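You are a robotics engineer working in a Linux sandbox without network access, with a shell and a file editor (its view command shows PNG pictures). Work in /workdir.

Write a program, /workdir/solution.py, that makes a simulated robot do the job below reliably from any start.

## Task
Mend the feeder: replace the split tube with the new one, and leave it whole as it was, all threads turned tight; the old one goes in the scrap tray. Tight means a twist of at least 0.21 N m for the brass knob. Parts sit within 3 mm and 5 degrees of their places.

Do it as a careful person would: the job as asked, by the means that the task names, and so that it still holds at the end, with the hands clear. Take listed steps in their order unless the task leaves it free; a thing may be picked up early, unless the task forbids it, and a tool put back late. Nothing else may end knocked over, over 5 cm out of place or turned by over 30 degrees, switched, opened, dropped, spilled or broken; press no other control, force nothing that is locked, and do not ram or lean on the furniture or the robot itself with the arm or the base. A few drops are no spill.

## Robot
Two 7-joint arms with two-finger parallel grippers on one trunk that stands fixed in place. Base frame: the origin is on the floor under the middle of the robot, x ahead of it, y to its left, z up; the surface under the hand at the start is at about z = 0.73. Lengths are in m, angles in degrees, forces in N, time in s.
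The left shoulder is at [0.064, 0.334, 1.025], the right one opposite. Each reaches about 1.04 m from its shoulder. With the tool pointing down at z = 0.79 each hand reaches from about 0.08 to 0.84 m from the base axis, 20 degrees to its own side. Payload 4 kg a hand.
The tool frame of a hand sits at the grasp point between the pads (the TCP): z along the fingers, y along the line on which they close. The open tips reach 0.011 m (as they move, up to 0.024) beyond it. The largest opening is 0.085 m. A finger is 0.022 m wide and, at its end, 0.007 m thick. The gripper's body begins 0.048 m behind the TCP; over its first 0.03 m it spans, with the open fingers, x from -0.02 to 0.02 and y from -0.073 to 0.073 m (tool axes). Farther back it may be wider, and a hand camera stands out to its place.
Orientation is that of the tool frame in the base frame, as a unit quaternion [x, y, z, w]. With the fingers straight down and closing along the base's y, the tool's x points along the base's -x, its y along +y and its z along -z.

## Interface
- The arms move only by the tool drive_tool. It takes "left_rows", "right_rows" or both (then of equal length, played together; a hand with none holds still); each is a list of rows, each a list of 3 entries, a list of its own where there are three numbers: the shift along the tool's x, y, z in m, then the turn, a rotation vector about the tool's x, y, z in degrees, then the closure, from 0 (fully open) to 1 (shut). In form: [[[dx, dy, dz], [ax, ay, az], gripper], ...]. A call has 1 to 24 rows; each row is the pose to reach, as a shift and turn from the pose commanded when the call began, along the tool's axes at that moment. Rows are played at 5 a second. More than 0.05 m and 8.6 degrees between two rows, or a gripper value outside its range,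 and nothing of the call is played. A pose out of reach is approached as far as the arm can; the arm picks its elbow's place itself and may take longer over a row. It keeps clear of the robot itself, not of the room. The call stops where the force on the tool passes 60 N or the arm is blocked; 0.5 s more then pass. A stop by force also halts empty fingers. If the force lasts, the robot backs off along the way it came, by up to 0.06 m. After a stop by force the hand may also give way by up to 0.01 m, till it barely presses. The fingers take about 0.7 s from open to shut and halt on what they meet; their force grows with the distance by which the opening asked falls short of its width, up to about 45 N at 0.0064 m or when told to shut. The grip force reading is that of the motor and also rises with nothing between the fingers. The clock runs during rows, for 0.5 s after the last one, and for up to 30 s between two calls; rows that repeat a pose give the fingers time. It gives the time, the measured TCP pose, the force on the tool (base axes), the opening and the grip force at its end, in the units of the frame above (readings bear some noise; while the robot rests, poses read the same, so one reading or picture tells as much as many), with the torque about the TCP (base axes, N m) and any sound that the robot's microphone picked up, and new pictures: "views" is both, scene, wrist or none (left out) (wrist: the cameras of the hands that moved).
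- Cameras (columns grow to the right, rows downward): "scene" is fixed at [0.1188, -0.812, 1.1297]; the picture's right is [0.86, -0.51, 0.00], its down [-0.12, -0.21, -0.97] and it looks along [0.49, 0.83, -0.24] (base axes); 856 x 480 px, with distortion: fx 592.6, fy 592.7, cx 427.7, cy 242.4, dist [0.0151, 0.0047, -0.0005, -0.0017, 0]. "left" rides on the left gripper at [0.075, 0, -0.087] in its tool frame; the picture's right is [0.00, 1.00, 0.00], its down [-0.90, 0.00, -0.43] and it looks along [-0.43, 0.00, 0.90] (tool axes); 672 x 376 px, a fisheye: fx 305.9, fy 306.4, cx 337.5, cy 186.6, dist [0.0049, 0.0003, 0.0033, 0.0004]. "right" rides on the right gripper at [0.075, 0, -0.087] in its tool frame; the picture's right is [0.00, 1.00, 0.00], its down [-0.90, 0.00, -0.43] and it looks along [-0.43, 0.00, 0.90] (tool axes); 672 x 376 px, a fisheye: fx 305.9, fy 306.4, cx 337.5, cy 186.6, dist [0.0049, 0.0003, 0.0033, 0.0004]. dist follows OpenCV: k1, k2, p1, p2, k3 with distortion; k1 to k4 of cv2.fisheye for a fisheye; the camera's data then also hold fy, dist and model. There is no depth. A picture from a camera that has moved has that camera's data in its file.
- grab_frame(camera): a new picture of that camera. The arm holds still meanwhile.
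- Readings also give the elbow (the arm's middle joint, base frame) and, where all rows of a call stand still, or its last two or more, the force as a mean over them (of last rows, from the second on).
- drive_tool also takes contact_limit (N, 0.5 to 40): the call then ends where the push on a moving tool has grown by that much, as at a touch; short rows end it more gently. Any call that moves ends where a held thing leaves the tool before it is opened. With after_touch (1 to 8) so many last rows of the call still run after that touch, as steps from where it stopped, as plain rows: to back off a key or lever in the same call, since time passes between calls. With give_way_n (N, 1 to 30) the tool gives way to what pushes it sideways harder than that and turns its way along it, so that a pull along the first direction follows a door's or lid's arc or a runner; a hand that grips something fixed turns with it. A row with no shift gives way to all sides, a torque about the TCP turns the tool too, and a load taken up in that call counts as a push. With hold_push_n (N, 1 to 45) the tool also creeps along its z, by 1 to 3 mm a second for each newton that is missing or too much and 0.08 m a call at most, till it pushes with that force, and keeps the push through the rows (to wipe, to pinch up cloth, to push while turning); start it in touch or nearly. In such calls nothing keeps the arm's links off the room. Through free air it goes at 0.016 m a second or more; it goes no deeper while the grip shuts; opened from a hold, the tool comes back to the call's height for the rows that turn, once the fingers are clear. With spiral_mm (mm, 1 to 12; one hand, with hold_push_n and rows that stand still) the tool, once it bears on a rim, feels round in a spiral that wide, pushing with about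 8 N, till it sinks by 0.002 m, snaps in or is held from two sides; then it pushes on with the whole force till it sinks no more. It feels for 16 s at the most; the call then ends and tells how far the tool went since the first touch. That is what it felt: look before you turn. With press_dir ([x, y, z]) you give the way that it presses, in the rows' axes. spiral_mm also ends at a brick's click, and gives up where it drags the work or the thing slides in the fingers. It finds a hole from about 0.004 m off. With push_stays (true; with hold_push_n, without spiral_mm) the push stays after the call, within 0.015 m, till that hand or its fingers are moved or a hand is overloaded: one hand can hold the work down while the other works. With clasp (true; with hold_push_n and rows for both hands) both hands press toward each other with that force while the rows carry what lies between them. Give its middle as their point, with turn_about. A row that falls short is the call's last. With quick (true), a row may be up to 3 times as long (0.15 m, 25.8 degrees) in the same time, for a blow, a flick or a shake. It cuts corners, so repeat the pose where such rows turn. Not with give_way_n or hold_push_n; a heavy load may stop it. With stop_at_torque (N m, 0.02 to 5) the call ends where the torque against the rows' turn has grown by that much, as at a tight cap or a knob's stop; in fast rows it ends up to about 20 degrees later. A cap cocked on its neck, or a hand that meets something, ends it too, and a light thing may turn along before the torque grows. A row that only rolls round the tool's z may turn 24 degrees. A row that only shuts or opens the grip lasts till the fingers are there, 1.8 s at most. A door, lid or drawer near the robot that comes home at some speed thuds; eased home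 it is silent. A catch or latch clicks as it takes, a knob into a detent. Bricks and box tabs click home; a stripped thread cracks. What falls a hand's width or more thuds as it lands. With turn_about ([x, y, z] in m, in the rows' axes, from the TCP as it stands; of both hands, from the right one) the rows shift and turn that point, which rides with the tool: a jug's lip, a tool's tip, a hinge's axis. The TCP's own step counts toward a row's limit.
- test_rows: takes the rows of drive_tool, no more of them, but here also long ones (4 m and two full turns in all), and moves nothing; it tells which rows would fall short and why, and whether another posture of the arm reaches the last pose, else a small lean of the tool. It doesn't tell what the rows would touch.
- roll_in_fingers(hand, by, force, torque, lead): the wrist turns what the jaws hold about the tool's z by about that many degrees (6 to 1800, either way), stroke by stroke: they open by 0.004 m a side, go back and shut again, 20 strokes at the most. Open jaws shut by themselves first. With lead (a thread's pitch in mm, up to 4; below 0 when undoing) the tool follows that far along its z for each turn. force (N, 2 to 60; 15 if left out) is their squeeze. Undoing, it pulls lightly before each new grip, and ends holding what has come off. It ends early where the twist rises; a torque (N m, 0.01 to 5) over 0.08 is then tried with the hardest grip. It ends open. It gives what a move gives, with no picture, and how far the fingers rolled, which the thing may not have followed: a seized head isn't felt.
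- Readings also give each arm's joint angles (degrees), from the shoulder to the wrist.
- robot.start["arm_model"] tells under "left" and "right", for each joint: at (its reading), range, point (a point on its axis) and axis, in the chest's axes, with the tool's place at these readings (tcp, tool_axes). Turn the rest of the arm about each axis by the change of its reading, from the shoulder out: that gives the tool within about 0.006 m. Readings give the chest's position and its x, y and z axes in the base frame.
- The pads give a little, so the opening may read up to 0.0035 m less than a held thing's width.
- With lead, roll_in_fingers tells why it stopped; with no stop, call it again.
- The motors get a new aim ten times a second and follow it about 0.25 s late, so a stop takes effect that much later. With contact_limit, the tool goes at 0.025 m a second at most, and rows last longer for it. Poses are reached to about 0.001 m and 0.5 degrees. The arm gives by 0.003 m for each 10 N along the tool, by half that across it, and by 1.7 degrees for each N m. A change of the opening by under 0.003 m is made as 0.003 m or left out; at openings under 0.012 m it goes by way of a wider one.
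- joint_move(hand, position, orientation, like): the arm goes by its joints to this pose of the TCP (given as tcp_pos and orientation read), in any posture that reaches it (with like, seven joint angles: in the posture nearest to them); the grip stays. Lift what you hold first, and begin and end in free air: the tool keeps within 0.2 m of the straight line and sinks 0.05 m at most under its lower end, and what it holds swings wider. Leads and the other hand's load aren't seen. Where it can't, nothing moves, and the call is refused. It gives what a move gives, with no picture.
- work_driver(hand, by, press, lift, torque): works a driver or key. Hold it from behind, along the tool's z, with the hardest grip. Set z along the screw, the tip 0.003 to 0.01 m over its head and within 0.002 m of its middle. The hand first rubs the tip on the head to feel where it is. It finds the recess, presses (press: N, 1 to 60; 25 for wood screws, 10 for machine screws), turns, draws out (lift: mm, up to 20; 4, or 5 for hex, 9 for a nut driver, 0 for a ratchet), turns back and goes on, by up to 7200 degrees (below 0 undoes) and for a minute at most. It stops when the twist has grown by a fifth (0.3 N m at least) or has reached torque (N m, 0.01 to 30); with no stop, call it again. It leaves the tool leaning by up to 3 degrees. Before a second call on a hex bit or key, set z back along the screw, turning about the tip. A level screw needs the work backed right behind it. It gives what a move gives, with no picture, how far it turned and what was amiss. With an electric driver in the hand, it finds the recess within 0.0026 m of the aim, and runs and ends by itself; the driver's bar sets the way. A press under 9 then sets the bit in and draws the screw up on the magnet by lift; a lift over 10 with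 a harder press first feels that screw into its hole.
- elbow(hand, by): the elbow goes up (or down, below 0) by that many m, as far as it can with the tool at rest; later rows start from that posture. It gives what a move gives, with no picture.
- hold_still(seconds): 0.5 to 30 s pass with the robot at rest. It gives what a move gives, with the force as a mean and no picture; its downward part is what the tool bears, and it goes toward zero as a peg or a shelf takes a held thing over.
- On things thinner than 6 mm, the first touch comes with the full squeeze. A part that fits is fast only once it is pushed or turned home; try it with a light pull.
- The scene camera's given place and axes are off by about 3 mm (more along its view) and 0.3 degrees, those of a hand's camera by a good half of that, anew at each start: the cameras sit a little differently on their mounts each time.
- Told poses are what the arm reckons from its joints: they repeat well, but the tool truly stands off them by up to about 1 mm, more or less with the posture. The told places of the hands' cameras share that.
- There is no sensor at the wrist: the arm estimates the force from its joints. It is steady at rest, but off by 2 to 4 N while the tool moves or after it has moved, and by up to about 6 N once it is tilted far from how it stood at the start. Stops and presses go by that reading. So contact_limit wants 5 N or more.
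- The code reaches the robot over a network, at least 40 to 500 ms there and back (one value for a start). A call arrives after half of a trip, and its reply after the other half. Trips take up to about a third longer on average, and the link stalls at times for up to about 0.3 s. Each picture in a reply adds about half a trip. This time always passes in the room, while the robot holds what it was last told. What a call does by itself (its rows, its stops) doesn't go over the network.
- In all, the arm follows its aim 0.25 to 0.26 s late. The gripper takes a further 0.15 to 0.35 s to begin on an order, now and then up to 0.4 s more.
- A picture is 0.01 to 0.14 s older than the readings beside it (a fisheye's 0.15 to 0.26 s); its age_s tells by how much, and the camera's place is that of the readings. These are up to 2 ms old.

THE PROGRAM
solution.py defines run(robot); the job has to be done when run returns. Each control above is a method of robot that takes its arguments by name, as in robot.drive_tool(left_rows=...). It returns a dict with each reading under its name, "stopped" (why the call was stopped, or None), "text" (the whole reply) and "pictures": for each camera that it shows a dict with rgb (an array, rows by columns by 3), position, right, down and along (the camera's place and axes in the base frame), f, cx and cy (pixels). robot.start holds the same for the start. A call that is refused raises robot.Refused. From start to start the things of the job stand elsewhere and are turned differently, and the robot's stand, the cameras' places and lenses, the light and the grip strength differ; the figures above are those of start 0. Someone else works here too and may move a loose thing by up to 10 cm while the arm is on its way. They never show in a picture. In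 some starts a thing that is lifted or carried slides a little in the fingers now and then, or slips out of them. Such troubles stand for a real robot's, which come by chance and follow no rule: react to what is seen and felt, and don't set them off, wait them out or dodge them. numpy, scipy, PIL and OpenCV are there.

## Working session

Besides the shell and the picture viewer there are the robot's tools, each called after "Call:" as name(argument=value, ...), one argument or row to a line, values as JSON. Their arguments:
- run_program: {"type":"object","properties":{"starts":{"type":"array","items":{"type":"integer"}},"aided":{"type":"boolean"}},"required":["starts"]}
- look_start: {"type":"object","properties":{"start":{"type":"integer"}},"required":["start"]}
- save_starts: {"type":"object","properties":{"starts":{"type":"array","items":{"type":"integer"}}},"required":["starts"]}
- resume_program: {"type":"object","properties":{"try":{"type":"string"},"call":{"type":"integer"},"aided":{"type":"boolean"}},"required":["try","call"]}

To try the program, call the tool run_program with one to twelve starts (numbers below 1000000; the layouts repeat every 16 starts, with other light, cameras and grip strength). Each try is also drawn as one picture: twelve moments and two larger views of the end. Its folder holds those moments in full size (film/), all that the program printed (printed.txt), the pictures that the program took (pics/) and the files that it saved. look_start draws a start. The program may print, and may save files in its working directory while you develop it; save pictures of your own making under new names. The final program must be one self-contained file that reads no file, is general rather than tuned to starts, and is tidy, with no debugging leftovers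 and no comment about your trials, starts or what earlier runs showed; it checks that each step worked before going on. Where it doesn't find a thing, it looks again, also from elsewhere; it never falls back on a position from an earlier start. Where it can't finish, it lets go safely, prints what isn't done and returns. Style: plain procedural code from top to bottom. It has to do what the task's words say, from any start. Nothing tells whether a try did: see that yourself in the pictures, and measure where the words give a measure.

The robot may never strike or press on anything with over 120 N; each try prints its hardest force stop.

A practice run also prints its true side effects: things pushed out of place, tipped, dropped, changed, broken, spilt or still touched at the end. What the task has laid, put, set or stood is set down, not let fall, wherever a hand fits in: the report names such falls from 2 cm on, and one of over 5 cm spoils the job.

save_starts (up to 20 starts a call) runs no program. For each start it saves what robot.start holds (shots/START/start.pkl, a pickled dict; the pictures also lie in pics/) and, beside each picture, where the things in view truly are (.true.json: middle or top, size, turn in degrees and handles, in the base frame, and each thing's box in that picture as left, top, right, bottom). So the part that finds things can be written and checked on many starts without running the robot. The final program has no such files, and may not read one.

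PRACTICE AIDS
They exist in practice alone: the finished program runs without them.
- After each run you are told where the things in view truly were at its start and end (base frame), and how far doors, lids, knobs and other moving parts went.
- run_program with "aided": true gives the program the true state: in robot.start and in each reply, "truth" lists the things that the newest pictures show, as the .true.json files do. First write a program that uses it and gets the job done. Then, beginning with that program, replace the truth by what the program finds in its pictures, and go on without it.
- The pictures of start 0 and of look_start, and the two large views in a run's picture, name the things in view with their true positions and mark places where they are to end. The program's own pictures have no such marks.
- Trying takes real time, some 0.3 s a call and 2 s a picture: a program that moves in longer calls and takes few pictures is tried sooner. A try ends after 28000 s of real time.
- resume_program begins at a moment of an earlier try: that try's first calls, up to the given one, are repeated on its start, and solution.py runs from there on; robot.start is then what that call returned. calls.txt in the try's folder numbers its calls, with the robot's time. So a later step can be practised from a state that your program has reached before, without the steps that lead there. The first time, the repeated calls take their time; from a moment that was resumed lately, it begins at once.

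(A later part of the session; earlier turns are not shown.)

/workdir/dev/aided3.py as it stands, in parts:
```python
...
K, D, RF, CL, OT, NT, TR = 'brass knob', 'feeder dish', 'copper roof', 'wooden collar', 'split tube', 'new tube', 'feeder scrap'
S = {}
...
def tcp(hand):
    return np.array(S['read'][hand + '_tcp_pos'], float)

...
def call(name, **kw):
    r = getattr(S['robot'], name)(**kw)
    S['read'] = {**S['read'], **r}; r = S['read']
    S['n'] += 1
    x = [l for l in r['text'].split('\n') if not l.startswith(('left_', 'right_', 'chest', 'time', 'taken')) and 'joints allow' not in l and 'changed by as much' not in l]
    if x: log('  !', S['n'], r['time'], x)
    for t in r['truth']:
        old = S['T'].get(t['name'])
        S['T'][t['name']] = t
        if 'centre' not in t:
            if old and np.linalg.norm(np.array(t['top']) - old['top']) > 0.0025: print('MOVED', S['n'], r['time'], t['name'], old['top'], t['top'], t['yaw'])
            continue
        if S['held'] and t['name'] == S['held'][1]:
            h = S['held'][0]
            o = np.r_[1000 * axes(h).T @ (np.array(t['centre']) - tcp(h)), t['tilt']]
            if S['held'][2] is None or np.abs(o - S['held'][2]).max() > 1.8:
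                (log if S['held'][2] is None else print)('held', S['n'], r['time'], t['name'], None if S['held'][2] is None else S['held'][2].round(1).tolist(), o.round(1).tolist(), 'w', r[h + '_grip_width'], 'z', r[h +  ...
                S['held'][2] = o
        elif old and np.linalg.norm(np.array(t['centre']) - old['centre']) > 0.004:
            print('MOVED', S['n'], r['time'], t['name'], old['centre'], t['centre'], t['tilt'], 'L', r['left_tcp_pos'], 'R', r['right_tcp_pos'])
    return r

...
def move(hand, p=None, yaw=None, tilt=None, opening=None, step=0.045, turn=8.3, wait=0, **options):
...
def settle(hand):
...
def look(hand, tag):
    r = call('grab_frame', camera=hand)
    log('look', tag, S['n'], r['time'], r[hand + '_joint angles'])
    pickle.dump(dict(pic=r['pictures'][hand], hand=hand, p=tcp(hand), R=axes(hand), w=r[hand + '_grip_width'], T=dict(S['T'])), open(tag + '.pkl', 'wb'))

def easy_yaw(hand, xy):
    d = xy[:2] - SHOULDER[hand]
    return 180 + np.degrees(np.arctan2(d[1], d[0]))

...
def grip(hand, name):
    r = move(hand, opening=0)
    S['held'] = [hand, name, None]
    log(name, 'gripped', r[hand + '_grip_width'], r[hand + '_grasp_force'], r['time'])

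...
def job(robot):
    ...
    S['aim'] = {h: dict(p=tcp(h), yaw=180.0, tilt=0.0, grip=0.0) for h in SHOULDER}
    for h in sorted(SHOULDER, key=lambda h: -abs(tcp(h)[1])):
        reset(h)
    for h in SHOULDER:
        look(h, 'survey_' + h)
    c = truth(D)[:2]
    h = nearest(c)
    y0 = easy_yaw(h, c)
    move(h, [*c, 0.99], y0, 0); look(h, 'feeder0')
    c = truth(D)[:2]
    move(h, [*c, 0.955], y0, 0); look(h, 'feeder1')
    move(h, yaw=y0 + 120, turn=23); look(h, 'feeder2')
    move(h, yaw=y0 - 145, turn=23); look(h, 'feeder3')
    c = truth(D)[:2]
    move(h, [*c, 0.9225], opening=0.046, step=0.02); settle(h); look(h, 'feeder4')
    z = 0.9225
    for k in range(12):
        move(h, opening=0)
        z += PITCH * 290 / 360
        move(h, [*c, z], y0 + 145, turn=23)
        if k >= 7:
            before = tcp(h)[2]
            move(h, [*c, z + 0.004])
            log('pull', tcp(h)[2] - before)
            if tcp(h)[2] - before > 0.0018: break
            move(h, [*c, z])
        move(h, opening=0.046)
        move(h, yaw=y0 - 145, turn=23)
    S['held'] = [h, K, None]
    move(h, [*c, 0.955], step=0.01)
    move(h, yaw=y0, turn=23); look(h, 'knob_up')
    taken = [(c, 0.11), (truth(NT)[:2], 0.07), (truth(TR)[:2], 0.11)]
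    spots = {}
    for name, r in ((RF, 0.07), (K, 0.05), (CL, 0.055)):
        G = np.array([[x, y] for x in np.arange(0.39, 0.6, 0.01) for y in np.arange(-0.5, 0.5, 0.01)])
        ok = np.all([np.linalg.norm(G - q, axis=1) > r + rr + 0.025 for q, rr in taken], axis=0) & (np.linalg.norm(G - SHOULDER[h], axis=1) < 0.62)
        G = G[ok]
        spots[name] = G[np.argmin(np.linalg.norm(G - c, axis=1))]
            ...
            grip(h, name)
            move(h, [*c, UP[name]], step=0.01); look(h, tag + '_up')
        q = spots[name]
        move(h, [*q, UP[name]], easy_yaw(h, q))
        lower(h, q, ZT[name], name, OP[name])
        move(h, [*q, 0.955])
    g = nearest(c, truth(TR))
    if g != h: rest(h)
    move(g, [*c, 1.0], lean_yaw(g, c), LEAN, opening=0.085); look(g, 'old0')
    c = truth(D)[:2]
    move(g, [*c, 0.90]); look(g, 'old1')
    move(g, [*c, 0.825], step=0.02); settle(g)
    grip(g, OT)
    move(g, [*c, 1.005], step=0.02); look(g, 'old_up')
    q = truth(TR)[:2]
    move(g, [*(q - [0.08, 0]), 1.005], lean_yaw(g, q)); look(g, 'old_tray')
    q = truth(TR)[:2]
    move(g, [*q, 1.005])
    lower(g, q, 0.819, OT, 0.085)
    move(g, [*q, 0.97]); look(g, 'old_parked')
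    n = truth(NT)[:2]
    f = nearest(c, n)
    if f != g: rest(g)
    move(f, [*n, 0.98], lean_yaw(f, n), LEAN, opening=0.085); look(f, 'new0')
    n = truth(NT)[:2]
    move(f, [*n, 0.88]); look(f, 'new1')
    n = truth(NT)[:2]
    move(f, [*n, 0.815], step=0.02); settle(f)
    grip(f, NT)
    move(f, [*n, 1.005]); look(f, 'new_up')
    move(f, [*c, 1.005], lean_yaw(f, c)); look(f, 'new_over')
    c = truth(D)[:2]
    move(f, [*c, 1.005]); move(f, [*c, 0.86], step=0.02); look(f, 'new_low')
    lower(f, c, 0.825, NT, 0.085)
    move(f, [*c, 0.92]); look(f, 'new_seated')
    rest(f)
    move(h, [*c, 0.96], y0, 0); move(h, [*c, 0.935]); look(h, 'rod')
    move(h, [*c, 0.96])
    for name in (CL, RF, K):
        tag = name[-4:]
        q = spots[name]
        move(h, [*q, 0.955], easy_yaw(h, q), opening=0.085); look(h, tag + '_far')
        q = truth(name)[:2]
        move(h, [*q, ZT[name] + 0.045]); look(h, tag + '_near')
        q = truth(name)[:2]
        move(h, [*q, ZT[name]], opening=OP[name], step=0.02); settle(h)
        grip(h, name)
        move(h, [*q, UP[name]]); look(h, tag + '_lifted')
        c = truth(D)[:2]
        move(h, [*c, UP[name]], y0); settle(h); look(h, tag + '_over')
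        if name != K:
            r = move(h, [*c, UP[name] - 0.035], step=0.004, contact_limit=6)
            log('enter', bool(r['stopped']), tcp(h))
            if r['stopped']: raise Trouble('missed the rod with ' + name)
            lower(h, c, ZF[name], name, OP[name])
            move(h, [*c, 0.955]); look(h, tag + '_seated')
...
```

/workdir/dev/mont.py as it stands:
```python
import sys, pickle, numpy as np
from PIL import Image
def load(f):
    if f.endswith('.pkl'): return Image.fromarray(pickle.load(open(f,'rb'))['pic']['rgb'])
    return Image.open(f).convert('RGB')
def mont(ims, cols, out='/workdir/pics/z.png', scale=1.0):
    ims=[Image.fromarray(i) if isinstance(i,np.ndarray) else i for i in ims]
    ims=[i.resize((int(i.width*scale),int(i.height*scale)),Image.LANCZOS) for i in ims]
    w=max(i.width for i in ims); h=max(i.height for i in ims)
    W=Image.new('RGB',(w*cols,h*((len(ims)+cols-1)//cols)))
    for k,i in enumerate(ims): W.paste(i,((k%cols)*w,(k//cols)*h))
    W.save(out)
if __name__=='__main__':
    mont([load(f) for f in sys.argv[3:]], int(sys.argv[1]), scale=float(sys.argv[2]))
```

Call:
run_program(
  starts=[0,1,2,3,4,5,6,7,8,9,10,11],
  aided=true,
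)

```text
start 0: the program ran to its end; ended at 78 s after 61 calls; force stops 0; side effects: none; picture: runs/016_start0/film.png
truly, at the start (base frame, m): feeder dish middle [0.581, -0.167, 0.819], turned -157.0 degrees; new tube middle [0.538, -0.373, 0.78], turned 92.0 degrees; copper roof middle [0.581, -0.167, 0.875], turned -157.0 degrees; brass knob middle [0.581, -0.167, 0.909], turned -157.0 degrees; split tube middle [0.581, -0.167, 0.79], turned -157.0 degrees; feeder scrap top [0.63, 0.2, 0.734], turned -90.0 degrees
truly, at the end (base frame, m): feeder dish middle [0.581, -0.167, 0.819], turned -157.0 degrees; new tube middle [0.538, -0.373, 0.78], turned 92.0 degrees; copper roof middle [0.581, -0.167, 0.875], turned -157.0 degrees; brass knob middle [0.581, -0.167, 0.909], turned -157.0 degrees; split tube middle [0.581, -0.167, 0.79], turned -157.0 degrees; feeder scrap top [0.63, 0.2, 0.734], turned -90.0 degrees

start 1: the program ran to its end; ended at 41 s after 18 calls; force stops 0; side effects: none; picture: runs/016_start1/film.png
truly, at the start (base frame, m): feeder dish middle [0.509, 0.07, 0.819], turned -78.0 degrees; new tube middle [0.521, -0.095, 0.78], turned 131.0 degrees; copper roof middle [0.509, 0.07, 0.875], turned -78.0 degrees; brass knob middle [0.509, 0.07, 0.909], turned -78.0 degrees; split tube middle [0.509, 0.07, 0.79], turned -78.0 degrees; feeder scrap top [0.63, 0.3, 0.734], turned -90.0 degrees; scrap tray middle [0.63, 0.3, 0.747], turned -90.0 degrees
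truly, at the end (base frame, m): feeder dish middle [0.509, 0.07, 0.819], turned -78.0 degrees; new tube middle [0.603, -0.184, 0.758], turned 113.0 degrees; copper roof middle [0.509, 0.07, 0.875], turned -78.0 degrees; brass knob middle [0.509, 0.07, 0.909], turned -78.0 degrees; split tube middle [0.509, 0.07, 0.79], turned -78.0 degrees; feeder scrap top [0.63, 0.3, 0.734], turned -90.0 degrees; scrap tray middle [0.63, 0.3, 0.747], turned -90.0 degrees
held 13 33.5 new tube [-22.2, -0.1, 27.2, 0.0] [-36.1, 29.6, 292.0, 90.0] w 0.0 z 1.0044
trouble 0 stopped in row 6 (right hand): the held thing left the tool; [ 0.4816 -0.2935  1.0044] [ 0.603 -0.184  0.758] 90
lying {'name': 'new tube', 'centre': [0.603, -0.184, 0.758], 'size': [0.056, 0.056, 0.1], 'yaw': 113.0, 'tilt': 90, 'foot_top_z': [0.722, 0.794]}

start 2: the program ran to its end; ended at 98 s after 61 calls; force stops 0; side effects: none; picture: runs/016_start2/film.png
truly, at the start (base frame, m): feeder dish middle [0.532, -0.07, 0.819], turned -79.0 degrees; new tube middle [0.488, -0.253, 0.78], turned 12.0 degrees; copper roof middle [0.532, -0.07, 0.875], turned -79.0 degrees; brass knob middle [0.532, -0.07, 0.909], turned -79.0 degrees; split tube middle [0.532, -0.07, 0.79], turned -79.0 degrees; feeder scrap top [0.63, 0.3, 0.734], turned -90.0 degrees; scrap tray middle [0.63, 0.3, 0.747], turned -90.0 degrees
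truly, at the end (base frame, m): feeder dish middle [0.532, -0.07, 0.819], turned -79.0 degrees; new tube middle [0.488, -0.253, 0.78], turned 14.0 degrees; copper roof middle [0.532, -0.07, 0.875], turned -79.0 degrees; brass knob middle [0.532, -0.07, 0.909], turned -79.0 degrees; split tube middle [0.532, -0.07, 0.79], turned -79.0 degrees; feeder scrap top [0.63, 0.3, 0.734], turned -90.0 degrees; scrap tray middle [0.63, 0.3, 0.747], turned -90.0 degrees

start 3: the program ran to its end; ended at 93 s after 61 calls; force stops 0; side effects: none; picture: runs/016_start3/film.png
truly, at the start (base frame, m): feeder dish middle [0.654, 0.028, 0.819], turned -138.0 degrees; new tube middle [0.644, -0.195, 0.78], turned 147.0 degrees; copper roof middle [0.654, 0.028, 0.875], turned -138.0 degrees; brass knob middle [0.654, 0.028, 0.909], turned -138.0 degrees; split tube middle [0.654, 0.028, 0.79], turned -138.0 degrees; feeder scrap top [0.73, 0.25, 0.734], turned -90.0 degrees
truly, at the end (base frame, m): feeder dish middle [0.654, 0.028, 0.819], turned -138.0 degrees; new tube middle [0.644, -0.194, 0.78], turned 154.0 degrees; copper roof middle [0.654, 0.028, 0.875], turned -138.0 degrees; brass knob middle [0.654, 0.028, 0.909], turned -138.0 degrees; split tube middle [0.654, 0.028, 0.79], turned -138.0 degrees; feeder scrap top [0.73, 0.25, 0.734], turned -90.0 degrees

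start 4: the program ran to its end; ended at 102 s after 61 calls; force stops 0; side effects: none; picture: runs/016_start4/film.png
truly, at the start (base frame, m): feeder dish middle [0.615, -0.08, 0.819], turned -164.0 degrees; new tube middle [0.794, -0.117, 0.78], turned 178.0 degrees; copper roof middle [0.615, -0.08, 0.875], turned -164.0 degrees; brass knob middle [0.615, -0.08, 0.909], turned -164.0 degrees; split tube middle [0.615, -0.08, 0.79], turned -164.0 degrees; feeder scrap top [0.73, 0.3, 0.734], turned -90.0 degrees
truly, at the end (base frame, m): feeder dish middle [0.615, -0.08, 0.819], turned -164.0 degrees; new tube middle [0.793, -0.117, 0.78], turned 178.0 degrees; copper roof middle [0.615, -0.08, 0.875], turned -164.0 degrees; brass knob middle [0.615, -0.08, 0.909], turned -164.0 degrees; split tube middle [0.615, -0.08, 0.79], turned -164.0 degrees; feeder scrap top [0.73, 0.3, 0.734], turned -90.0 degrees
held 13 29.9 new tube [-21.7, 1.8, 27.8, 0.0] [-22.3, -0.5, 27.0, 0.0] w 0.0557 z 1.005
held 44 74.0 new tube [-22.9, 1.7, 27.6, 0.0] [-23.7, -0.2, 28.1, 0.0] w 0.0557 z 0.8167

start 5: the program ran to its end; ended at 88 s after 61 calls; force stops 0; side effects: none; picture: runs/016_start5/film.png
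truly, at the start (base frame, m): feeder dish middle [0.637, 0.056, 0.819], turned -139.0 degrees; new tube middle [0.624, -0.141, 0.78], turned -14.0 degrees; copper roof middle [0.637, 0.056, 0.875], turned -139.0 degrees; brass knob middle [0.637, 0.056, 0.909], turned -139.0 degrees; split tube middle [0.637, 0.056, 0.79], turned -139.0 degrees; feeder scrap top [0.68, 0.35, 0.734], turned -90.0 degrees
truly, at the end (base frame, m): feeder dish middle [0.637, 0.056, 0.819], turned -139.0 degrees; new tube middle [0.625, -0.141, 0.78], turned -14.0 degrees; copper roof middle [0.637, 0.056, 0.875], turned -139.0 degrees; brass knob middle [0.637, 0.056, 0.909], turned -139.0 degrees; split tube middle [0.637, 0.056, 0.79], turned -139.0 degrees; feeder scrap top [0.68, 0.35, 0.734], turned -90.0 degrees; scrap tray middle [0.68, 0.35, 0.747], turned -90.0 degrees

start 6: the program ran to its end; ended at 107 s after 61 calls; force stops 0; side effects: none; picture: runs/016_start6/film.png
truly, at the start (base frame, m): feeder dish middle [0.482, -0.066, 0.819], turned -111.0 degrees; new tube middle [0.635, -0.39, 0.78], turned 8.0 degrees; wooden collar middle [0.482, -0.066, 0.843], turned -111.0 degrees; copper roof middle [0.482, -0.066, 0.875], turned -111.0 degrees; brass knob middle [0.482, -0.066, 0.909], turned -111.0 degrees; split tube middle [0.482, -0.066, 0.79], turned -111.0 degrees; feeder scrap top [0.63, 0.15, 0.734], turned -90.0 degrees; scrap tray middle [0.63, 0.15, 0.747], turned -90.0 degrees
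truly, at the end (base frame, m): feeder dish middle [0.482, -0.066, 0.819], turned -111.0 degrees; new tube middle [0.634, -0.391, 0.78], turned -2.0 degrees; wooden collar middle [0.482, -0.066, 0.843], turned -111.0 degrees; copper roof middle [0.482, -0.066, 0.875], turned -111.0 degrees; brass knob middle [0.482, -0.066, 0.909], turned -111.0 degrees; split tube middle [0.482, -0.066, 0.79], turned -111.0 degrees; feeder scrap top [0.63, 0.15, 0.734], turned -90.0 degrees; bird feeder leaflet middle [0.831, -0.286, 0.863], turned -85.0 degrees
held 15 33.5 new tube [-22.0, -0.1, 25.5, 0.0] [-24.0, -0.2, 24.8, 1.0] w 0.055 z 0.8294

start 7: the program ran to its end; ended at 80 s after 61 calls; force stops 0; side effects: none; picture: runs/016_start7/film.png
truly, at the start (base frame, m): feeder dish middle [0.548, -0.142, 0.819], turned -151.0 degrees; new tube middle [0.729, -0.215, 0.78], turned -132.0 degrees; copper roof middle [0.548, -0.142, 0.875], turned -151.0 degrees; brass knob middle [0.548, -0.142, 0.909], turned -151.0 degrees; split tube middle [0.548, -0.142, 0.79], turned -151.0 degrees; feeder scrap top [0.68, 0.2, 0.734], turned -90.0 degrees; scrap tray middle [0.68, 0.2, 0.747], turned -90.0 degrees
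truly, at the end (base frame, m): feeder dish middle [0.548, -0.142, 0.819], turned -151.0 degrees; new tube middle [0.729, -0.214, 0.78], turned -130.0 degrees; copper roof middle [0.548, -0.142, 0.875], turned -151.0 degrees; brass knob middle [0.548, -0.142, 0.909], turned -151.0 degrees; split tube middle [0.548, -0.142, 0.79], turned -151.0 degrees; feeder scrap top [0.68, 0.2, 0.734], turned -90.0 degrees
held 27 41.4 new tube [-24.9, 0.1, 29.5, 3.0] [-26.7, 0.3, 31.2, 6.0] w 0.054 z 1.0041
MOVED 31 45.7 new tube [0.728, -0.215, 0.782] [0.732, -0.212, 0.78] 0 L [0.5499, 0.38, 1.15] R [0.7292, -0.2152, 0.8232]
held 55 72.0 new tube [-23.0, -0.4, 25.6, 0.0] [-24.0, -0.3, 27.1, 2.0] w 0.054 z 1.0042

start 8: the program ran to its end; ended at 84 s after 61 calls; force stops 0; side effects: none; picture: runs/016_start8/film.png
truly, at the start (base frame, m): feeder dish middle [0.514, -0.105, 0.819], turned -150.0 degrees; new tube middle [0.487, -0.343, 0.78], turned -4.0 degrees; copper roof middle [0.514, -0.105, 0.875], turned -150.0 degrees; brass knob middle [0.514, -0.105, 0.909], turned -150.0 degrees; split tube middle [0.514, -0.105, 0.79], turned -150.0 degrees; feeder scrap top [0.63, 0.25, 0.734], turned -90.0 degrees; scrap tray middle [0.63, 0.25, 0.747], turned -90.0 degrees
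truly, at the end (base frame, m): feeder dish middle [0.514, -0.105, 0.819], turned -150.0 degrees; new tube middle [0.486, -0.342, 0.78], turned -2.0 degrees; copper roof middle [0.514, -0.105, 0.875], turned -150.0 degrees; brass knob middle [0.514, -0.105, 0.909], turned -150.0 degrees; split tube middle [0.514, -0.105, 0.79], turned -150.0 degrees; feeder scrap top [0.63, 0.25, 0.734], turned -90.0 degrees; scrap tray middle [0.63, 0.25, 0.747], turned -90.0 degrees

start 9: the program ran to its end; ended at 36 s after 16 calls; force stops 0; side effects: none; picture: runs/016_start9/film.png
truly, at the start (base frame, m): feeder dish middle [0.516, -0.145, 0.819], turned -67.0 degrees; new tube middle [0.675, -0.16, 0.78], turned 37.0 degrees; wooden collar middle [0.516, -0.145, 0.843], turned -67.0 degrees; copper roof middle [0.516, -0.145, 0.875], turned -67.0 degrees; brass knob middle [0.516, -0.145, 0.909], turned -67.0 degrees; split tube middle [0.516, -0.145, 0.79], turned -67.0 degrees; feeder scrap top [0.63, 0.15, 0.734], turned -90.0 degrees
truly, at the end (base frame, m): feeder dish middle [0.516, -0.145, 0.819], turned -67.0 degrees; new tube middle [0.685, -0.024, 0.758], turned -35.0 degrees; wooden collar middle [0.516, -0.145, 0.843], turned -67.0 degrees; copper roof middle [0.516, -0.145, 0.875], turned -67.0 degrees; brass knob middle [0.516, -0.145, 0.909], turned -67.0 degrees; split tube middle [0.516, -0.145, 0.79], turned -67.0 degrees; feeder scrap top [0.63, 0.151, 0.734], turned -90.0 degrees
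MOVED 8 21.3 new tube [0.676, -0.157, 0.78] [0.688, -0.104, 0.78] 0 L [0.5499, 0.3802, 1.1499] R [0.6742, -0.1604, 0.8794]
trouble 0 stopped in row 5 (right hand): the held thing left the tool; [ 0.6879 -0.1042  0.9965] [0.631 0.014 0.758] 90
MOVED 12 30.7 new tube [0.631, 0.014, 0.758] [0.685, -0.024, 0.758] 90 L [0.5499, 0.3802, 1.1499] R [0.688, -0.1041, 0.9966]
lying {'name': 'new tube', 'centre': [0.685, -0.024, 0.758], 'size': [0.056, 0.056, 0.1], 'yaw': -35.0, 'tilt': 90, 'foot_top_z': [0.719, 0.797]}

start 10: the program ran to its end; ended at 102 s after 61 calls; force stops 0; side effects: none; picture: runs/016_start10/film.png
truly, at the start (base frame, m): feeder dish middle [0.603, -0.031, 0.819], turned -106.0 degrees; new tube middle [0.547, -0.201, 0.78], turned -128.0 degrees; copper roof middle [0.603, -0.031, 0.875], turned -106.0 degrees; brass knob middle [0.603, -0.031, 0.909], turned -106.0 degrees; split tube middle [0.603, -0.031, 0.79], turned -106.0 degrees; feeder scrap top [0.63, 0.25, 0.734], turned -90.0 degrees; scrap tray middle [0.63, 0.25, 0.747], turned -90.0 degrees
truly, at the end (base frame, m): feeder dish middle [0.603, -0.031, 0.819], turned -106.0 degrees; new tube middle [0.547, -0.202, 0.78], turned -129.0 degrees; copper roof middle [0.603, -0.031, 0.875], turned -106.0 degrees; brass knob middle [0.603, -0.031, 0.909], turned -106.0 degrees; split tube middle [0.603, -0.031, 0.79], turned -106.0 degrees; feeder scrap top [0.63, 0.25, 0.734], turned -90.0 degrees; scrap tray middle [0.63, 0.25, 0.747], turned -90.0 degrees

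start 11: the program ran to its end; ended at 83 s after 61 calls; force stops 0; side effects: none; picture: runs/016_start11/film.png
truly, at the start (base frame, m): feeder dish middle [0.597, -0.216, 0.819], turned -85.0 degrees; new tube middle [0.461, -0.302, 0.78], turned 6.0 degrees; wooden collar middle [0.597, -0.216, 0.843], turned -85.0 degrees; copper roof middle [0.597, -0.216, 0.875], turned -85.0 degrees; brass knob middle [0.597, -0.216, 0.909], turned -85.0 degrees; split tube middle [0.597, -0.216, 0.79], turned -85.0 degrees; feeder scrap top [0.63, 0.2, 0.734], turned -90.0 degrees
truly, at the end (base frame, m): feeder dish middle [0.597, -0.216, 0.819], turned -85.0 degrees; new tube middle [0.462, -0.303, 0.78], turned 8.0 degrees; wooden collar middle [0.597, -0.216, 0.843], turned -85.0 degrees; copper roof middle [0.597, -0.216, 0.875], turned -85.0 degrees; brass knob middle [0.597, -0.216, 0.909], turned -85.0 degrees; split tube middle [0.597, -0.216, 0.79], turned -85.0 degrees; feeder scrap top [0.63, 0.2, 0.734], turned -90.0 degrees
```

```bash
cd /workdir; grep -h reset runs/016_*/log.txt | head; for s in 2 4 11; do echo == $s; grep '^look' runs/016_start$s/log.txt | head -10| cut -d' ' -f2,3,5- | tr -d ',' | awk '{printf "%s %s:",$1,$2; for(i=3;i<=NF;i++){gsub(/[\[\]]/,"",$i); printf " %d",$i}; printf " | "}'; echo; done; python3 - <<'E'
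s=open('dev/aided3.py').read()
s=s.replace("def easy_yaw(","RNG = np.random.default_rng()\ndef off(p, d):\n    return p + RNG.uniform(-d, d, 2)\n\ndef easy_yaw(")
s=s.replace("move(h, [*c, 0.99], y0, 0)","move(h, [*off(c, 0.02), 0.99], y0, 0)")
s=s.replace("move(h, [*c, 0.955], y0, 0); look(h, 'feeder1')","move(h, [*off(c, 0.003), 0.955], y0, 0); look(h, 'feeder1')")
s=s.replace("move(g, [*c, 1.0], lean","move(g, [*off(c, 0.005), 1.0], lean")
s=s.replace("move(f, [*n, 0.98], lean","move(f, [*off(n, 0.02), 0.98], lean").replace("move(f, [*n, 0.88]); look","move(f, [*off(n, 0.003), 0.88]); look")
s=s.replace("move(f, [*n, 0.815], step=0.02); settle(f)\n    grip(f, NT)","move(f, [*n, 0.88]); move(f, [*n, 0.815], step=0.02); settle(f); look(f, 'new_at')\n    grip(f, NT); look(f, 'new_held')")
s=s.replace("move(h, [*q, 0.955], easy_yaw(h, q), opening=0.085); look","move(h, [*off(q, 0.03), 0.955], easy_yaw(h, q), opening=0.085); look")
s=s.replace("move(h, [*q, ZT[name] + 0.045]); look","move(h, [*off(q, 0.003), ZT[name] + 0.045]); look")
s=s.replace("""        move(h, [*q, ZT[name]], opening=OP[name], step=0.02); settle(h)
        grip(h, name)
        move(h, [*q, UP[name]]); look(h, tag + '_lifted')""","""        move(h, [*q, ZT[name] + 0.04])
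        move(h, [*q, ZT[name]], opening=OP[name], step=0.02); settle(h); look(h, tag + '_at')
        grip(h, name); look(h, tag + '_held')
        move(h, [*q, UP[name]])""")
s=s.replace("np.abs(o - S['held'][2]).max() > 1.8","np.abs(o - S['held'][2]).max() > 2.6")
s=s.replace("    S['held'] = [h, K, None]\n","").replace("            before = tcp(h)[2]\n","            before = tcp(h)[2]; S['held'] = [h, K, None]\n")
open('dev/aided3.py','w').write(s)
E
cp dev/aided3.py solution.py
```

```text
== 2
survey_left 3: -6 6 2 85 -4 63 9 | survey_right 4: -13 6 -6 85 -2 62 7 | new0_0 6: -51 21 -44 115 -36 40 97 | new1_0 8: -49 37 -46 123 -37 20 108 | new_up_0 12: -51 18 -44 113 -35 45 95 | new_over_0 14: -75 13 -34 117 -43 49 103 | new0_1 20: -73 15 -34 120 -44 44 106 | new1_1 22: -74 32 -38 127 -53 23 124 | new_up_1 26: -74 12 -33 117 -43 49 103 | new_over_1 28: -49 18 -42 113 -36 45 95 | 
== 4
survey_left 3: -7 6 0 85 -4 63 9 | survey_right 4: -12 6 -4 85 -2 62 8 | new0_0 6: 6 42 -13 71 3 28 8 | new1_0 8: 6 49 -12 77 4 14 9 | new_up_0 12: 6 41 -13 68 3 31 8 | new_over_0 14: -100 27 -74 117 -15 37 77 | new0_1 20: -97 31 -72 119 -12 32 75 | new1_1 22: -87 43 -60 127 -5 14 78 | new_up_1 26: -100 27 -74 116 -15 37 76 | new_over_1 28: 6 41 -12 68 2 31 9 | 
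== 11
survey_left 3: -7 6 0 85 -3 63 9 | survey_right 4: -10 6 -3 85 -3 63 8 | new0_0 6: -61 17 -44 120 -41 42 104 | new1_0 8: -58 35 -45 128 -44 20 117 | new_up_0 12: -61 14 -43 118 -40 47 102 | new_over_0 14: -51 29 -26 91 -30 42 78 | new0_1 20: -53 32 -28 94 -31 37 80 | new1_1 22: -55 43 -33 100 -33 23 90 | new_up_1 26: -52 29 -27 92 -31 41 78 | new_over_1 28: -61 14 -43 118 -40 47 101 | 
```

Call:
run_program(
  starts=[16,18,19,20,21,22,23,24,26,27,29,31],
  aided=true,
)

```text
start 16: the program ran to its end; ended at 266 s after 142 calls; force stops 0; side effects: none; picture: runs/017_start16/film.png
truly, at the start (base frame, m): feeder dish middle [0.581, -0.167, 0.819], turned -157.0 degrees; new tube middle [0.538, -0.373, 0.78], turned 92.0 degrees; copper roof middle [0.581, -0.167, 0.875], turned -157.0 degrees; brass knob middle [0.581, -0.167, 0.909], turned -157.0 degrees; split tube middle [0.581, -0.167, 0.79], turned -157.0 degrees; feeder scrap top [0.63, 0.2, 0.734], turned -90.0 degrees
truly, at the end (base frame, m): feeder dish middle [0.581, -0.168, 0.819], turned -157.0 degrees; new tube middle [0.581, -0.169, 0.79], turned 114.0 degrees; wooden collar middle [0.493, -0.279, 0.741], turned -176.0 degrees; copper roof middle [0.422, -0.039, 0.751], turned -118.0 degrees; brass knob middle [0.411, -0.239, 0.743], turned -142.0 degrees; split tube middle [0.63, 0.199, 0.784], turned -155.0 degrees; feeder scrap top [0.63, 0.2, 0.734], turned -90.0 degrees; bird feeder leaflet middle [0.865, 0.029, 0.863], turned -83.0 degrees
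held 140 265.7 wooden collar [-0.7, 0.2, 20.9, 0.0] [-50.6, 45.1, 214.6, 0.0] w 0.0031 z 0.9555
TROUBLE 140 stopped in row 6 (right hand): the held thing left the tool; the commanded pose is now the measured one

start 18: the program ran to its end; ended at 219 s after 90 calls; force stops 0; side effects: feeder dish is still touched; picture: runs/017_start18/film.png
truly, at the start (base frame, m): feeder dish middle [0.532, -0.07, 0.819], turned -79.0 degrees; new tube middle [0.488, -0.253, 0.78], turned 12.0 degrees; copper roof middle [0.532, -0.07, 0.875], turned -79.0 degrees; brass knob middle [0.532, -0.07, 0.909], turned -79.0 degrees; split tube middle [0.532, -0.07, 0.79], turned -79.0 degrees; feeder scrap top [0.63, 0.3, 0.734], turned -90.0 degrees
truly, at the end (base frame, m): feeder dish middle [0.532, -0.07, 0.819], turned -78.0 degrees; new tube middle [0.488, -0.253, 0.78], turned 12.0 degrees; wooden collar middle [0.39, -0.37, 0.741], turned -114.0 degrees; copper roof middle [0.391, 0.079, 0.751], turned -47.0 degrees; brass knob middle [0.589, -0.361, 0.743], turned -105.0 degrees; split tube middle [0.531, -0.07, 0.79], turned -84.0 degrees; feeder scrap top [0.63, 0.3, 0.734], turned -90.0 degrees; bird feeder leaflet middle [0.899, 0.022, 0.863], turned -94.0 degrees; scrap tray middle [0.63, 0.3, 0.747], turned -90.0 degrees
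TROUBLE 88 stopped in row 5 (left hand): the held thing left the tool; the commanded pose is now the measured one

start 19: the program ran to its end; ended at 162 s after 68 calls; force stops 0; side effects: none; picture: runs/017_start19/film.png
truly, at the start (base frame, m): feeder dish middle [0.654, 0.027, 0.819], turned -138.0 degrees; new tube middle [0.643, -0.196, 0.78], turned 147.0 degrees; wooden collar middle [0.654, 0.027, 0.843], turned -138.0 degrees; copper roof middle [0.654, 0.027, 0.875], turned -138.0 degrees; brass knob middle [0.654, 0.027, 0.909], turned -138.0 degrees; split tube middle [0.654, 0.027, 0.79], turned -138.0 degrees; feeder scrap top [0.73, 0.25, 0.734], turned -90.0 degrees
truly, at the end (base frame, m): feeder dish middle [0.654, 0.027, 0.819], turned -138.0 degrees; new tube middle [0.643, -0.196, 0.78], turned 147.0 degrees; wooden collar middle [0.654, 0.027, 0.843], turned -145.0 degrees; copper roof middle [0.575, 0.092, 0.766], turned -132.0 degrees; brass knob middle [0.51, -0.089, 0.743], turned -151.0 degrees; split tube middle [0.654, 0.027, 0.79], turned -146.0 degrees; feeder scrap top [0.73, 0.25, 0.734], turned -90.0 degrees; scrap tray middle [0.73, 0.25, 0.747], turned -90.0 degrees
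held 66 161.7 copper roof [0.4, -0.0, 31.0, 0.0] [72.8, 10.3, 207.1, 13.0] w 0.0 z 0.9728
TROUBLE 66 stopped in row 5 (left hand): the held thing left the tool; the commanded pose is now the measured one

start 20: the program ran to its end; ended at 409 s after 227 calls; force stops 0; side effects: none; picture: runs/017_start20/film.png
truly, at the start (base frame, m): feeder dish middle [0.615, -0.081, 0.819], turned -164.0 degrees; new tube middle [0.794, -0.117, 0.78], turned 178.0 degrees; copper roof middle [0.615, -0.081, 0.875], turned -164.0 degrees; brass knob middle [0.615, -0.081, 0.909], turned -164.0 degrees; split tube middle [0.615, -0.081, 0.79], turned -164.0 degrees; feeder scrap top [0.73, 0.3, 0.734], turned -90.0 degrees
truly, at the end (base frame, m): feeder dish middle [0.615, -0.081, 0.819], turned -164.0 degrees; new tube middle [0.614, -0.081, 0.79], turned -143.0 degrees; wooden collar middle [0.615, -0.081, 0.843], turned -164.0 degrees; copper roof middle [0.615, -0.081, 0.875], turned -156.0 degrees; brass knob middle [0.615, -0.081, 0.909], turned -42.0 degrees; split tube middle [0.731, 0.3, 0.784], turned -135.0 degrees; feeder scrap top [0.73, 0.3, 0.734], turned -90.0 degrees
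end 409.1 227

start 21: the program ran to its end; ended at 439 s after 220 calls; force stops 0; side effects: none; picture: runs/017_start21/film.png
truly, at the start (base frame, m): feeder dish middle [0.637, 0.056, 0.819], turned -139.0 degrees; new tube middle [0.624, -0.141, 0.78], turned -14.0 degrees; copper roof middle [0.637, 0.056, 0.875], turned -139.0 degrees; brass knob middle [0.637, 0.056, 0.909], turned -139.0 degrees; split tube middle [0.637, 0.056, 0.79], turned -139.0 degrees; feeder scrap top [0.68, 0.35, 0.734], turned -90.0 degrees
truly, at the end (base frame, m): feeder dish middle [0.637, 0.056, 0.819], turned -139.0 degrees; new tube middle [0.637, 0.056, 0.79], turned -18.0 degrees; copper roof middle [0.636, 0.055, 0.875], turned -132.0 degrees; brass knob middle [0.637, 0.056, 0.91], turned 148.0 degrees; split tube middle [0.682, 0.35, 0.784], turned -116.0 degrees; feeder scrap top [0.68, 0.35, 0.734], turned -90.0 degrees; scrap tray middle [0.68, 0.35, 0.747], turned -90.0 degrees
end 438.4 220

start 22: the program ran to its end; ended at 242 s after 143 calls; force stops 0; side effects: none; picture: runs/017_start22/film.png
truly, at the start (base frame, m): feeder dish middle [0.482, -0.066, 0.819], turned -111.0 degrees; new tube middle [0.635, -0.39, 0.78], turned 8.0 degrees; copper roof middle [0.482, -0.066, 0.875], turned -111.0 degrees; brass knob middle [0.482, -0.066, 0.909], turned -111.0 degrees; split tube middle [0.482, -0.066, 0.79], turned -111.0 degrees; feeder scrap top [0.63, 0.15, 0.734], turned -90.0 degrees
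truly, at the end (base frame, m): feeder dish middle [0.483, -0.066, 0.819], turned -111.0 degrees; new tube middle [0.484, -0.066, 0.79], turned 50.0 degrees; wooden collar middle [0.273, -0.501, 0.743], turned -171.0 degrees; copper roof middle [0.46, -0.271, 0.751], turned -125.0 degrees; brass knob middle [0.403, 0.101, 0.743], turned -100.0 degrees; split tube middle [0.63, 0.151, 0.784], turned -77.0 degrees; feeder scrap top [0.63, 0.15, 0.734], turned -90.0 degrees
held 141 241.7 wooden collar [-0.7, 1.2, 20.0, 0.0] [-124.4, 139.3, 189.2, 62.0] w 0.0 z 0.9467
TROUBLE 141 stopped in row 5 (right hand): the held thing left the tool; the commanded pose is now the measured one
held 142 241.7 wooden collar [-124.4, 139.3, 189.2, 62.0] [-116.4, 129.4, 193.2, 30.0] w 0.0 z 0.9467
held 143 241.7 wooden collar [-116.4, 129.4, 193.2, 30.0] [-107.4, 119.2, 199.3, 21.0] w 0.0 z 0.9467

start 23: the program ran to its end; ended at 153 s after 66 calls; force stops 0; side effects: none; picture: runs/017_start23/film.png
truly, at the start (base frame, m): feeder dish middle [0.548, -0.142, 0.819], turned -151.0 degrees; new tube middle [0.729, -0.215, 0.78], turned -132.0 degrees; copper roof middle [0.548, -0.142, 0.875], turned -151.0 degrees; brass knob middle [0.548, -0.142, 0.909], turned -151.0 degrees; split tube middle [0.548, -0.142, 0.79], turned -151.0 degrees; feeder scrap top [0.68, 0.2, 0.734], turned -90.0 degrees
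truly, at the end (base frame, m): feeder dish middle [0.549, -0.142, 0.819], turned -151.0 degrees; new tube middle [0.729, -0.215, 0.78], turned -132.0 degrees; copper roof middle [0.549, -0.142, 0.875], turned -136.0 degrees; brass knob middle [0.47, -0.309, 0.743], turned -155.0 degrees; split tube middle [0.549, -0.142, 0.79], turned -151.0 degrees; feeder scrap top [0.68, 0.2, 0.734], turned -90.0 degrees; bird feeder leaflet middle [0.958, -0.086, 0.863], turned -99.0 degrees; scrap tray middle [0.68, 0.2, 0.747], turned -90.0 degrees
held 50 133.2 brass knob [-1.2, -0.4, 13.3, 1.0] [-0.1, 0.5, 18.0, 0.0] w 0.0288 z 0.955
TROUBLE 64 stopped in row 7 (right hand): the held thing left the tool; the commanded pose is now the measured one

start 24: the program ran to its end; ended at 472 s after 221 calls; force stops 0; side effects: none; picture: runs/017_start24/film.png
truly, at the start (base frame, m): feeder dish middle [0.514, -0.105, 0.819], turned -150.0 degrees; new tube middle [0.487, -0.343, 0.78], turned -4.0 degrees; copper roof middle [0.514, -0.105, 0.875], turned -150.0 degrees; brass knob middle [0.514, -0.105, 0.909], turned -150.0 degrees; split tube middle [0.514, -0.105, 0.79], turned -150.0 degrees; feeder scrap top [0.63, 0.25, 0.734], turned -90.0 degrees
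truly, at the end (base frame, m): feeder dish middle [0.514, -0.105, 0.819], turned -150.0 degrees; new tube middle [0.513, -0.105, 0.79], turned 25.0 degrees; wooden collar middle [0.514, -0.105, 0.843], turned -153.0 degrees; copper roof middle [0.514, -0.105, 0.875], turned -131.0 degrees; brass knob middle [0.514, -0.105, 0.909], turned -9.0 degrees; split tube middle [0.631, 0.25, 0.784], turned -125.0 degrees; feeder scrap top [0.63, 0.25, 0.734], turned -90.0 degrees; scrap tray middle [0.63, 0.25, 0.747], turned -90.0 degrees
end 472.2 221

start 26: the program ran to its end; ended at 282 s after 171 calls; force stops 0; side effects: none; picture: runs/017_start26/film.png
truly, at the start (base frame, m): feeder dish middle [0.603, -0.031, 0.819], turned -106.0 degrees; new tube middle [0.547, -0.201, 0.78], turned -128.0 degrees; copper roof middle [0.603, -0.031, 0.875], turned -106.0 degrees; brass knob middle [0.603, -0.031, 0.909], turned -106.0 degrees; split tube middle [0.603, -0.031, 0.79], turned -106.0 degrees; feeder scrap top [0.63, 0.25, 0.734], turned -90.0 degrees
truly, at the end (base frame, m): feeder dish middle [0.603, -0.031, 0.819], turned -105.0 degrees; new tube middle [0.603, -0.032, 0.79], turned -127.0 degrees; wooden collar middle [0.603, -0.031, 0.843], turned -107.0 degrees; copper roof middle [0.398, -0.06, 0.751], turned -88.0 degrees; brass knob middle [0.471, 0.1, 0.743], turned -101.0 degrees; split tube middle [0.63, 0.25, 0.784], turned -95.0 degrees; feeder scrap top [0.63, 0.25, 0.734], turned -90.0 degrees; scrap tray middle [0.63, 0.25, 0.747], turned -90.0 degrees
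MOVED 135 244.8 wooden collar [0.391, -0.209, 0.741] [0.406, -0.283, 0.741] 0 L [0.5494, 0.3799, 1.1492] R [0.3895, -0.2105, 0.8074]
held 169 281.2 copper roof [-0.2, -0.3, 30.8, 0.0] [-2.1, -1.2, 187.0, 0.0] w 0.0 z 0.938
TROUBLE 169 stopped in row 5 (right hand): the held thing left the tool; the commanded pose is now the measured one

start 27: the program ran to its end; ended at 441 s after 217 calls; force stops 0; side effects: none; picture: runs/017_start27/film.png
truly, at the start (base frame, m): feeder dish middle [0.597, -0.216, 0.819], turned -85.0 degrees; new tube middle [0.461, -0.302, 0.78], turned 6.0 degrees; copper roof middle [0.597, -0.216, 0.875], turned -85.0 degrees; brass knob middle [0.597, -0.216, 0.909], turned -85.0 degrees; split tube middle [0.597, -0.216, 0.79], turned -85.0 degrees; feeder scrap top [0.63, 0.2, 0.734], turned -90.0 degrees; scrap tray middle [0.63, 0.2, 0.747], turned -90.0 degrees
truly, at the end (base frame, m): feeder dish middle [0.597, -0.216, 0.819], turned -85.0 degrees; new tube middle [0.597, -0.216, 0.79], turned 14.0 degrees; wooden collar middle [0.598, -0.216, 0.843], turned -86.0 degrees; copper roof middle [0.596, -0.215, 0.875], turned -71.0 degrees; brass knob middle [0.597, -0.216, 0.909], turned 31.0 degrees; split tube middle [0.63, 0.2, 0.784], turned -90.0 degrees; feeder scrap top [0.63, 0.2, 0.734], turned -90.0 degrees
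end 440.8 217

start 29: the program ran to its end; ended at 419 s after 217 calls; force stops 0; side effects: none; picture: runs/017_start29/film.png
truly, at the start (base frame, m): feeder dish middle [0.698, -0.168, 0.819], turned -94.0 degrees; new tube middle [0.556, -0.198, 0.78], turned -69.0 degrees; copper roof middle [0.698, -0.168, 0.875], turned -94.0 degrees; brass knob middle [0.698, -0.168, 0.909], turned -94.0 degrees; split tube middle [0.698, -0.168, 0.79], turned -94.0 degrees; feeder scrap top [0.73, 0.15, 0.734], turned -90.0 degrees
truly, at the end (base frame, m): feeder dish middle [0.698, -0.168, 0.819], turned -94.0 degrees; new tube middle [0.698, -0.168, 0.79], turned -91.0 degrees; wooden collar middle [0.698, -0.168, 0.843], turned -94.0 degrees; copper roof middle [0.697, -0.168, 0.875], turned -98.0 degrees; brass knob middle [0.698, -0.168, 0.909], turned 35.0 degrees; split tube middle [0.73, 0.148, 0.784], turned -93.0 degrees; feeder scrap top [0.73, 0.15, 0.734], turned -90.0 degrees
end 419.4 217

start 31: the program ran to its end; ended at 459 s after 225 calls; force stops 0; side effects: none; picture: runs/017_start31/film.png
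truly, at the start (base frame, m): feeder dish middle [0.536, -0.055, 0.819], turned -77.0 degrees; new tube middle [0.703, -0.103, 0.78], turned 41.0 degrees; copper roof middle [0.536, -0.055, 0.875], turned -77.0 degrees; brass knob middle [0.536, -0.055, 0.909], turned -77.0 degrees; split tube middle [0.536, -0.055, 0.79], turned -77.0 degrees; feeder scrap top [0.63, 0.25, 0.734], turned -90.0 degrees; scrap tray middle [0.63, 0.25, 0.747], turned -90.0 degrees
truly, at the end (base frame, m): feeder dish middle [0.536, -0.055, 0.819], turned -77.0 degrees; new tube middle [0.535, -0.055, 0.79], turned 77.0 degrees; wooden collar middle [0.536, -0.056, 0.843], turned -77.0 degrees; copper roof middle [0.536, -0.056, 0.875], turned -66.0 degrees; brass knob middle [0.536, -0.055, 0.909], turned 48.0 degrees; split tube middle [0.63, 0.25, 0.784], turned -54.0 degrees; feeder scrap top [0.63, 0.25, 0.734], turned -90.0 degrees; scrap tray middle [0.63, 0.25, 0.747], turned -90.0 degrees
end 458.4 225
```

```bash
cd /workdir; python3 dev/mont.py 3 0.85 runs/017_start16/trouble_right.pkl runs/017_start18/trouble_left.pkl runs/017_start19/trouble_left.pkl runs/017_start22/trouble_right.pkl runs/017_start23/trouble_right.pkl runs/017_start26/trouble_right.pkl runs/016_start1/lying.pkl runs/016_start9/lying.pkl runs/017_start2{0,1,4}/survey_right.pkl runs/017_start31/survey_left.pkl; for s in 16 22 26; do tail -7 runs/017_start$s/log.txt | head -5 | cut -c1-150; echo; done
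```

```text
look llar_at 136 259.3 [-18.0, 35.4, -7.7, 126.5, 13.6, 18.7, -12.6]
wooden collar gripped 0.0551 37.4 261.6
held 138 261.6 wooden collar None [-0.7, 0.2, 20.9, 0.0] w 0.0551 z 0.7619
look llar_held 138 261.6 [-18.0, 35.4, -7.6, 126.6, 13.6, 18.7, -12.6]
  ! 140 265.7 ['heard: thud', 'stopped in row 6 (right hand): the held thing left the tool; the commanded pose is now the measured one']

look llar_at 138 238.0 [-9.5, 35.6, 5.5, 125.0, -9.5, 19.7, 10.4]
wooden collar gripped 0.0551 35.7 240.0
held 140 240.0 wooden collar None [-0.7, 1.2, 20.0, 0.0] w 0.0551 z 0.761
look llar_held 140 240.0 [-9.5, 35.6, 5.5, 125.0, -9.5, 19.7, 10.4]
  ! 141 241.7 ['heard: thud', 'stopped in row 5 (right hand): the held thing left the tool; the commanded pose is now the measured one']

look roof_at 166 277.5 [31.3, 39.3, -10.3, 107.8, 12.0, 34.1, -9.8]
copper roof gripped 0.0281 31.5 279.6
held 168 279.6 copper roof None [-0.2, -0.3, 30.8, 0.0] w 0.0281 z 0.7818
look roof_held 168 279.6 [31.3, 39.3, -10.3, 107.8, 12.0, 34.1, -9.8]
  ! 169 281.2 ['stopped in row 5 (right hand): the held thing left the tool; the commanded pose is now the measured one']
```

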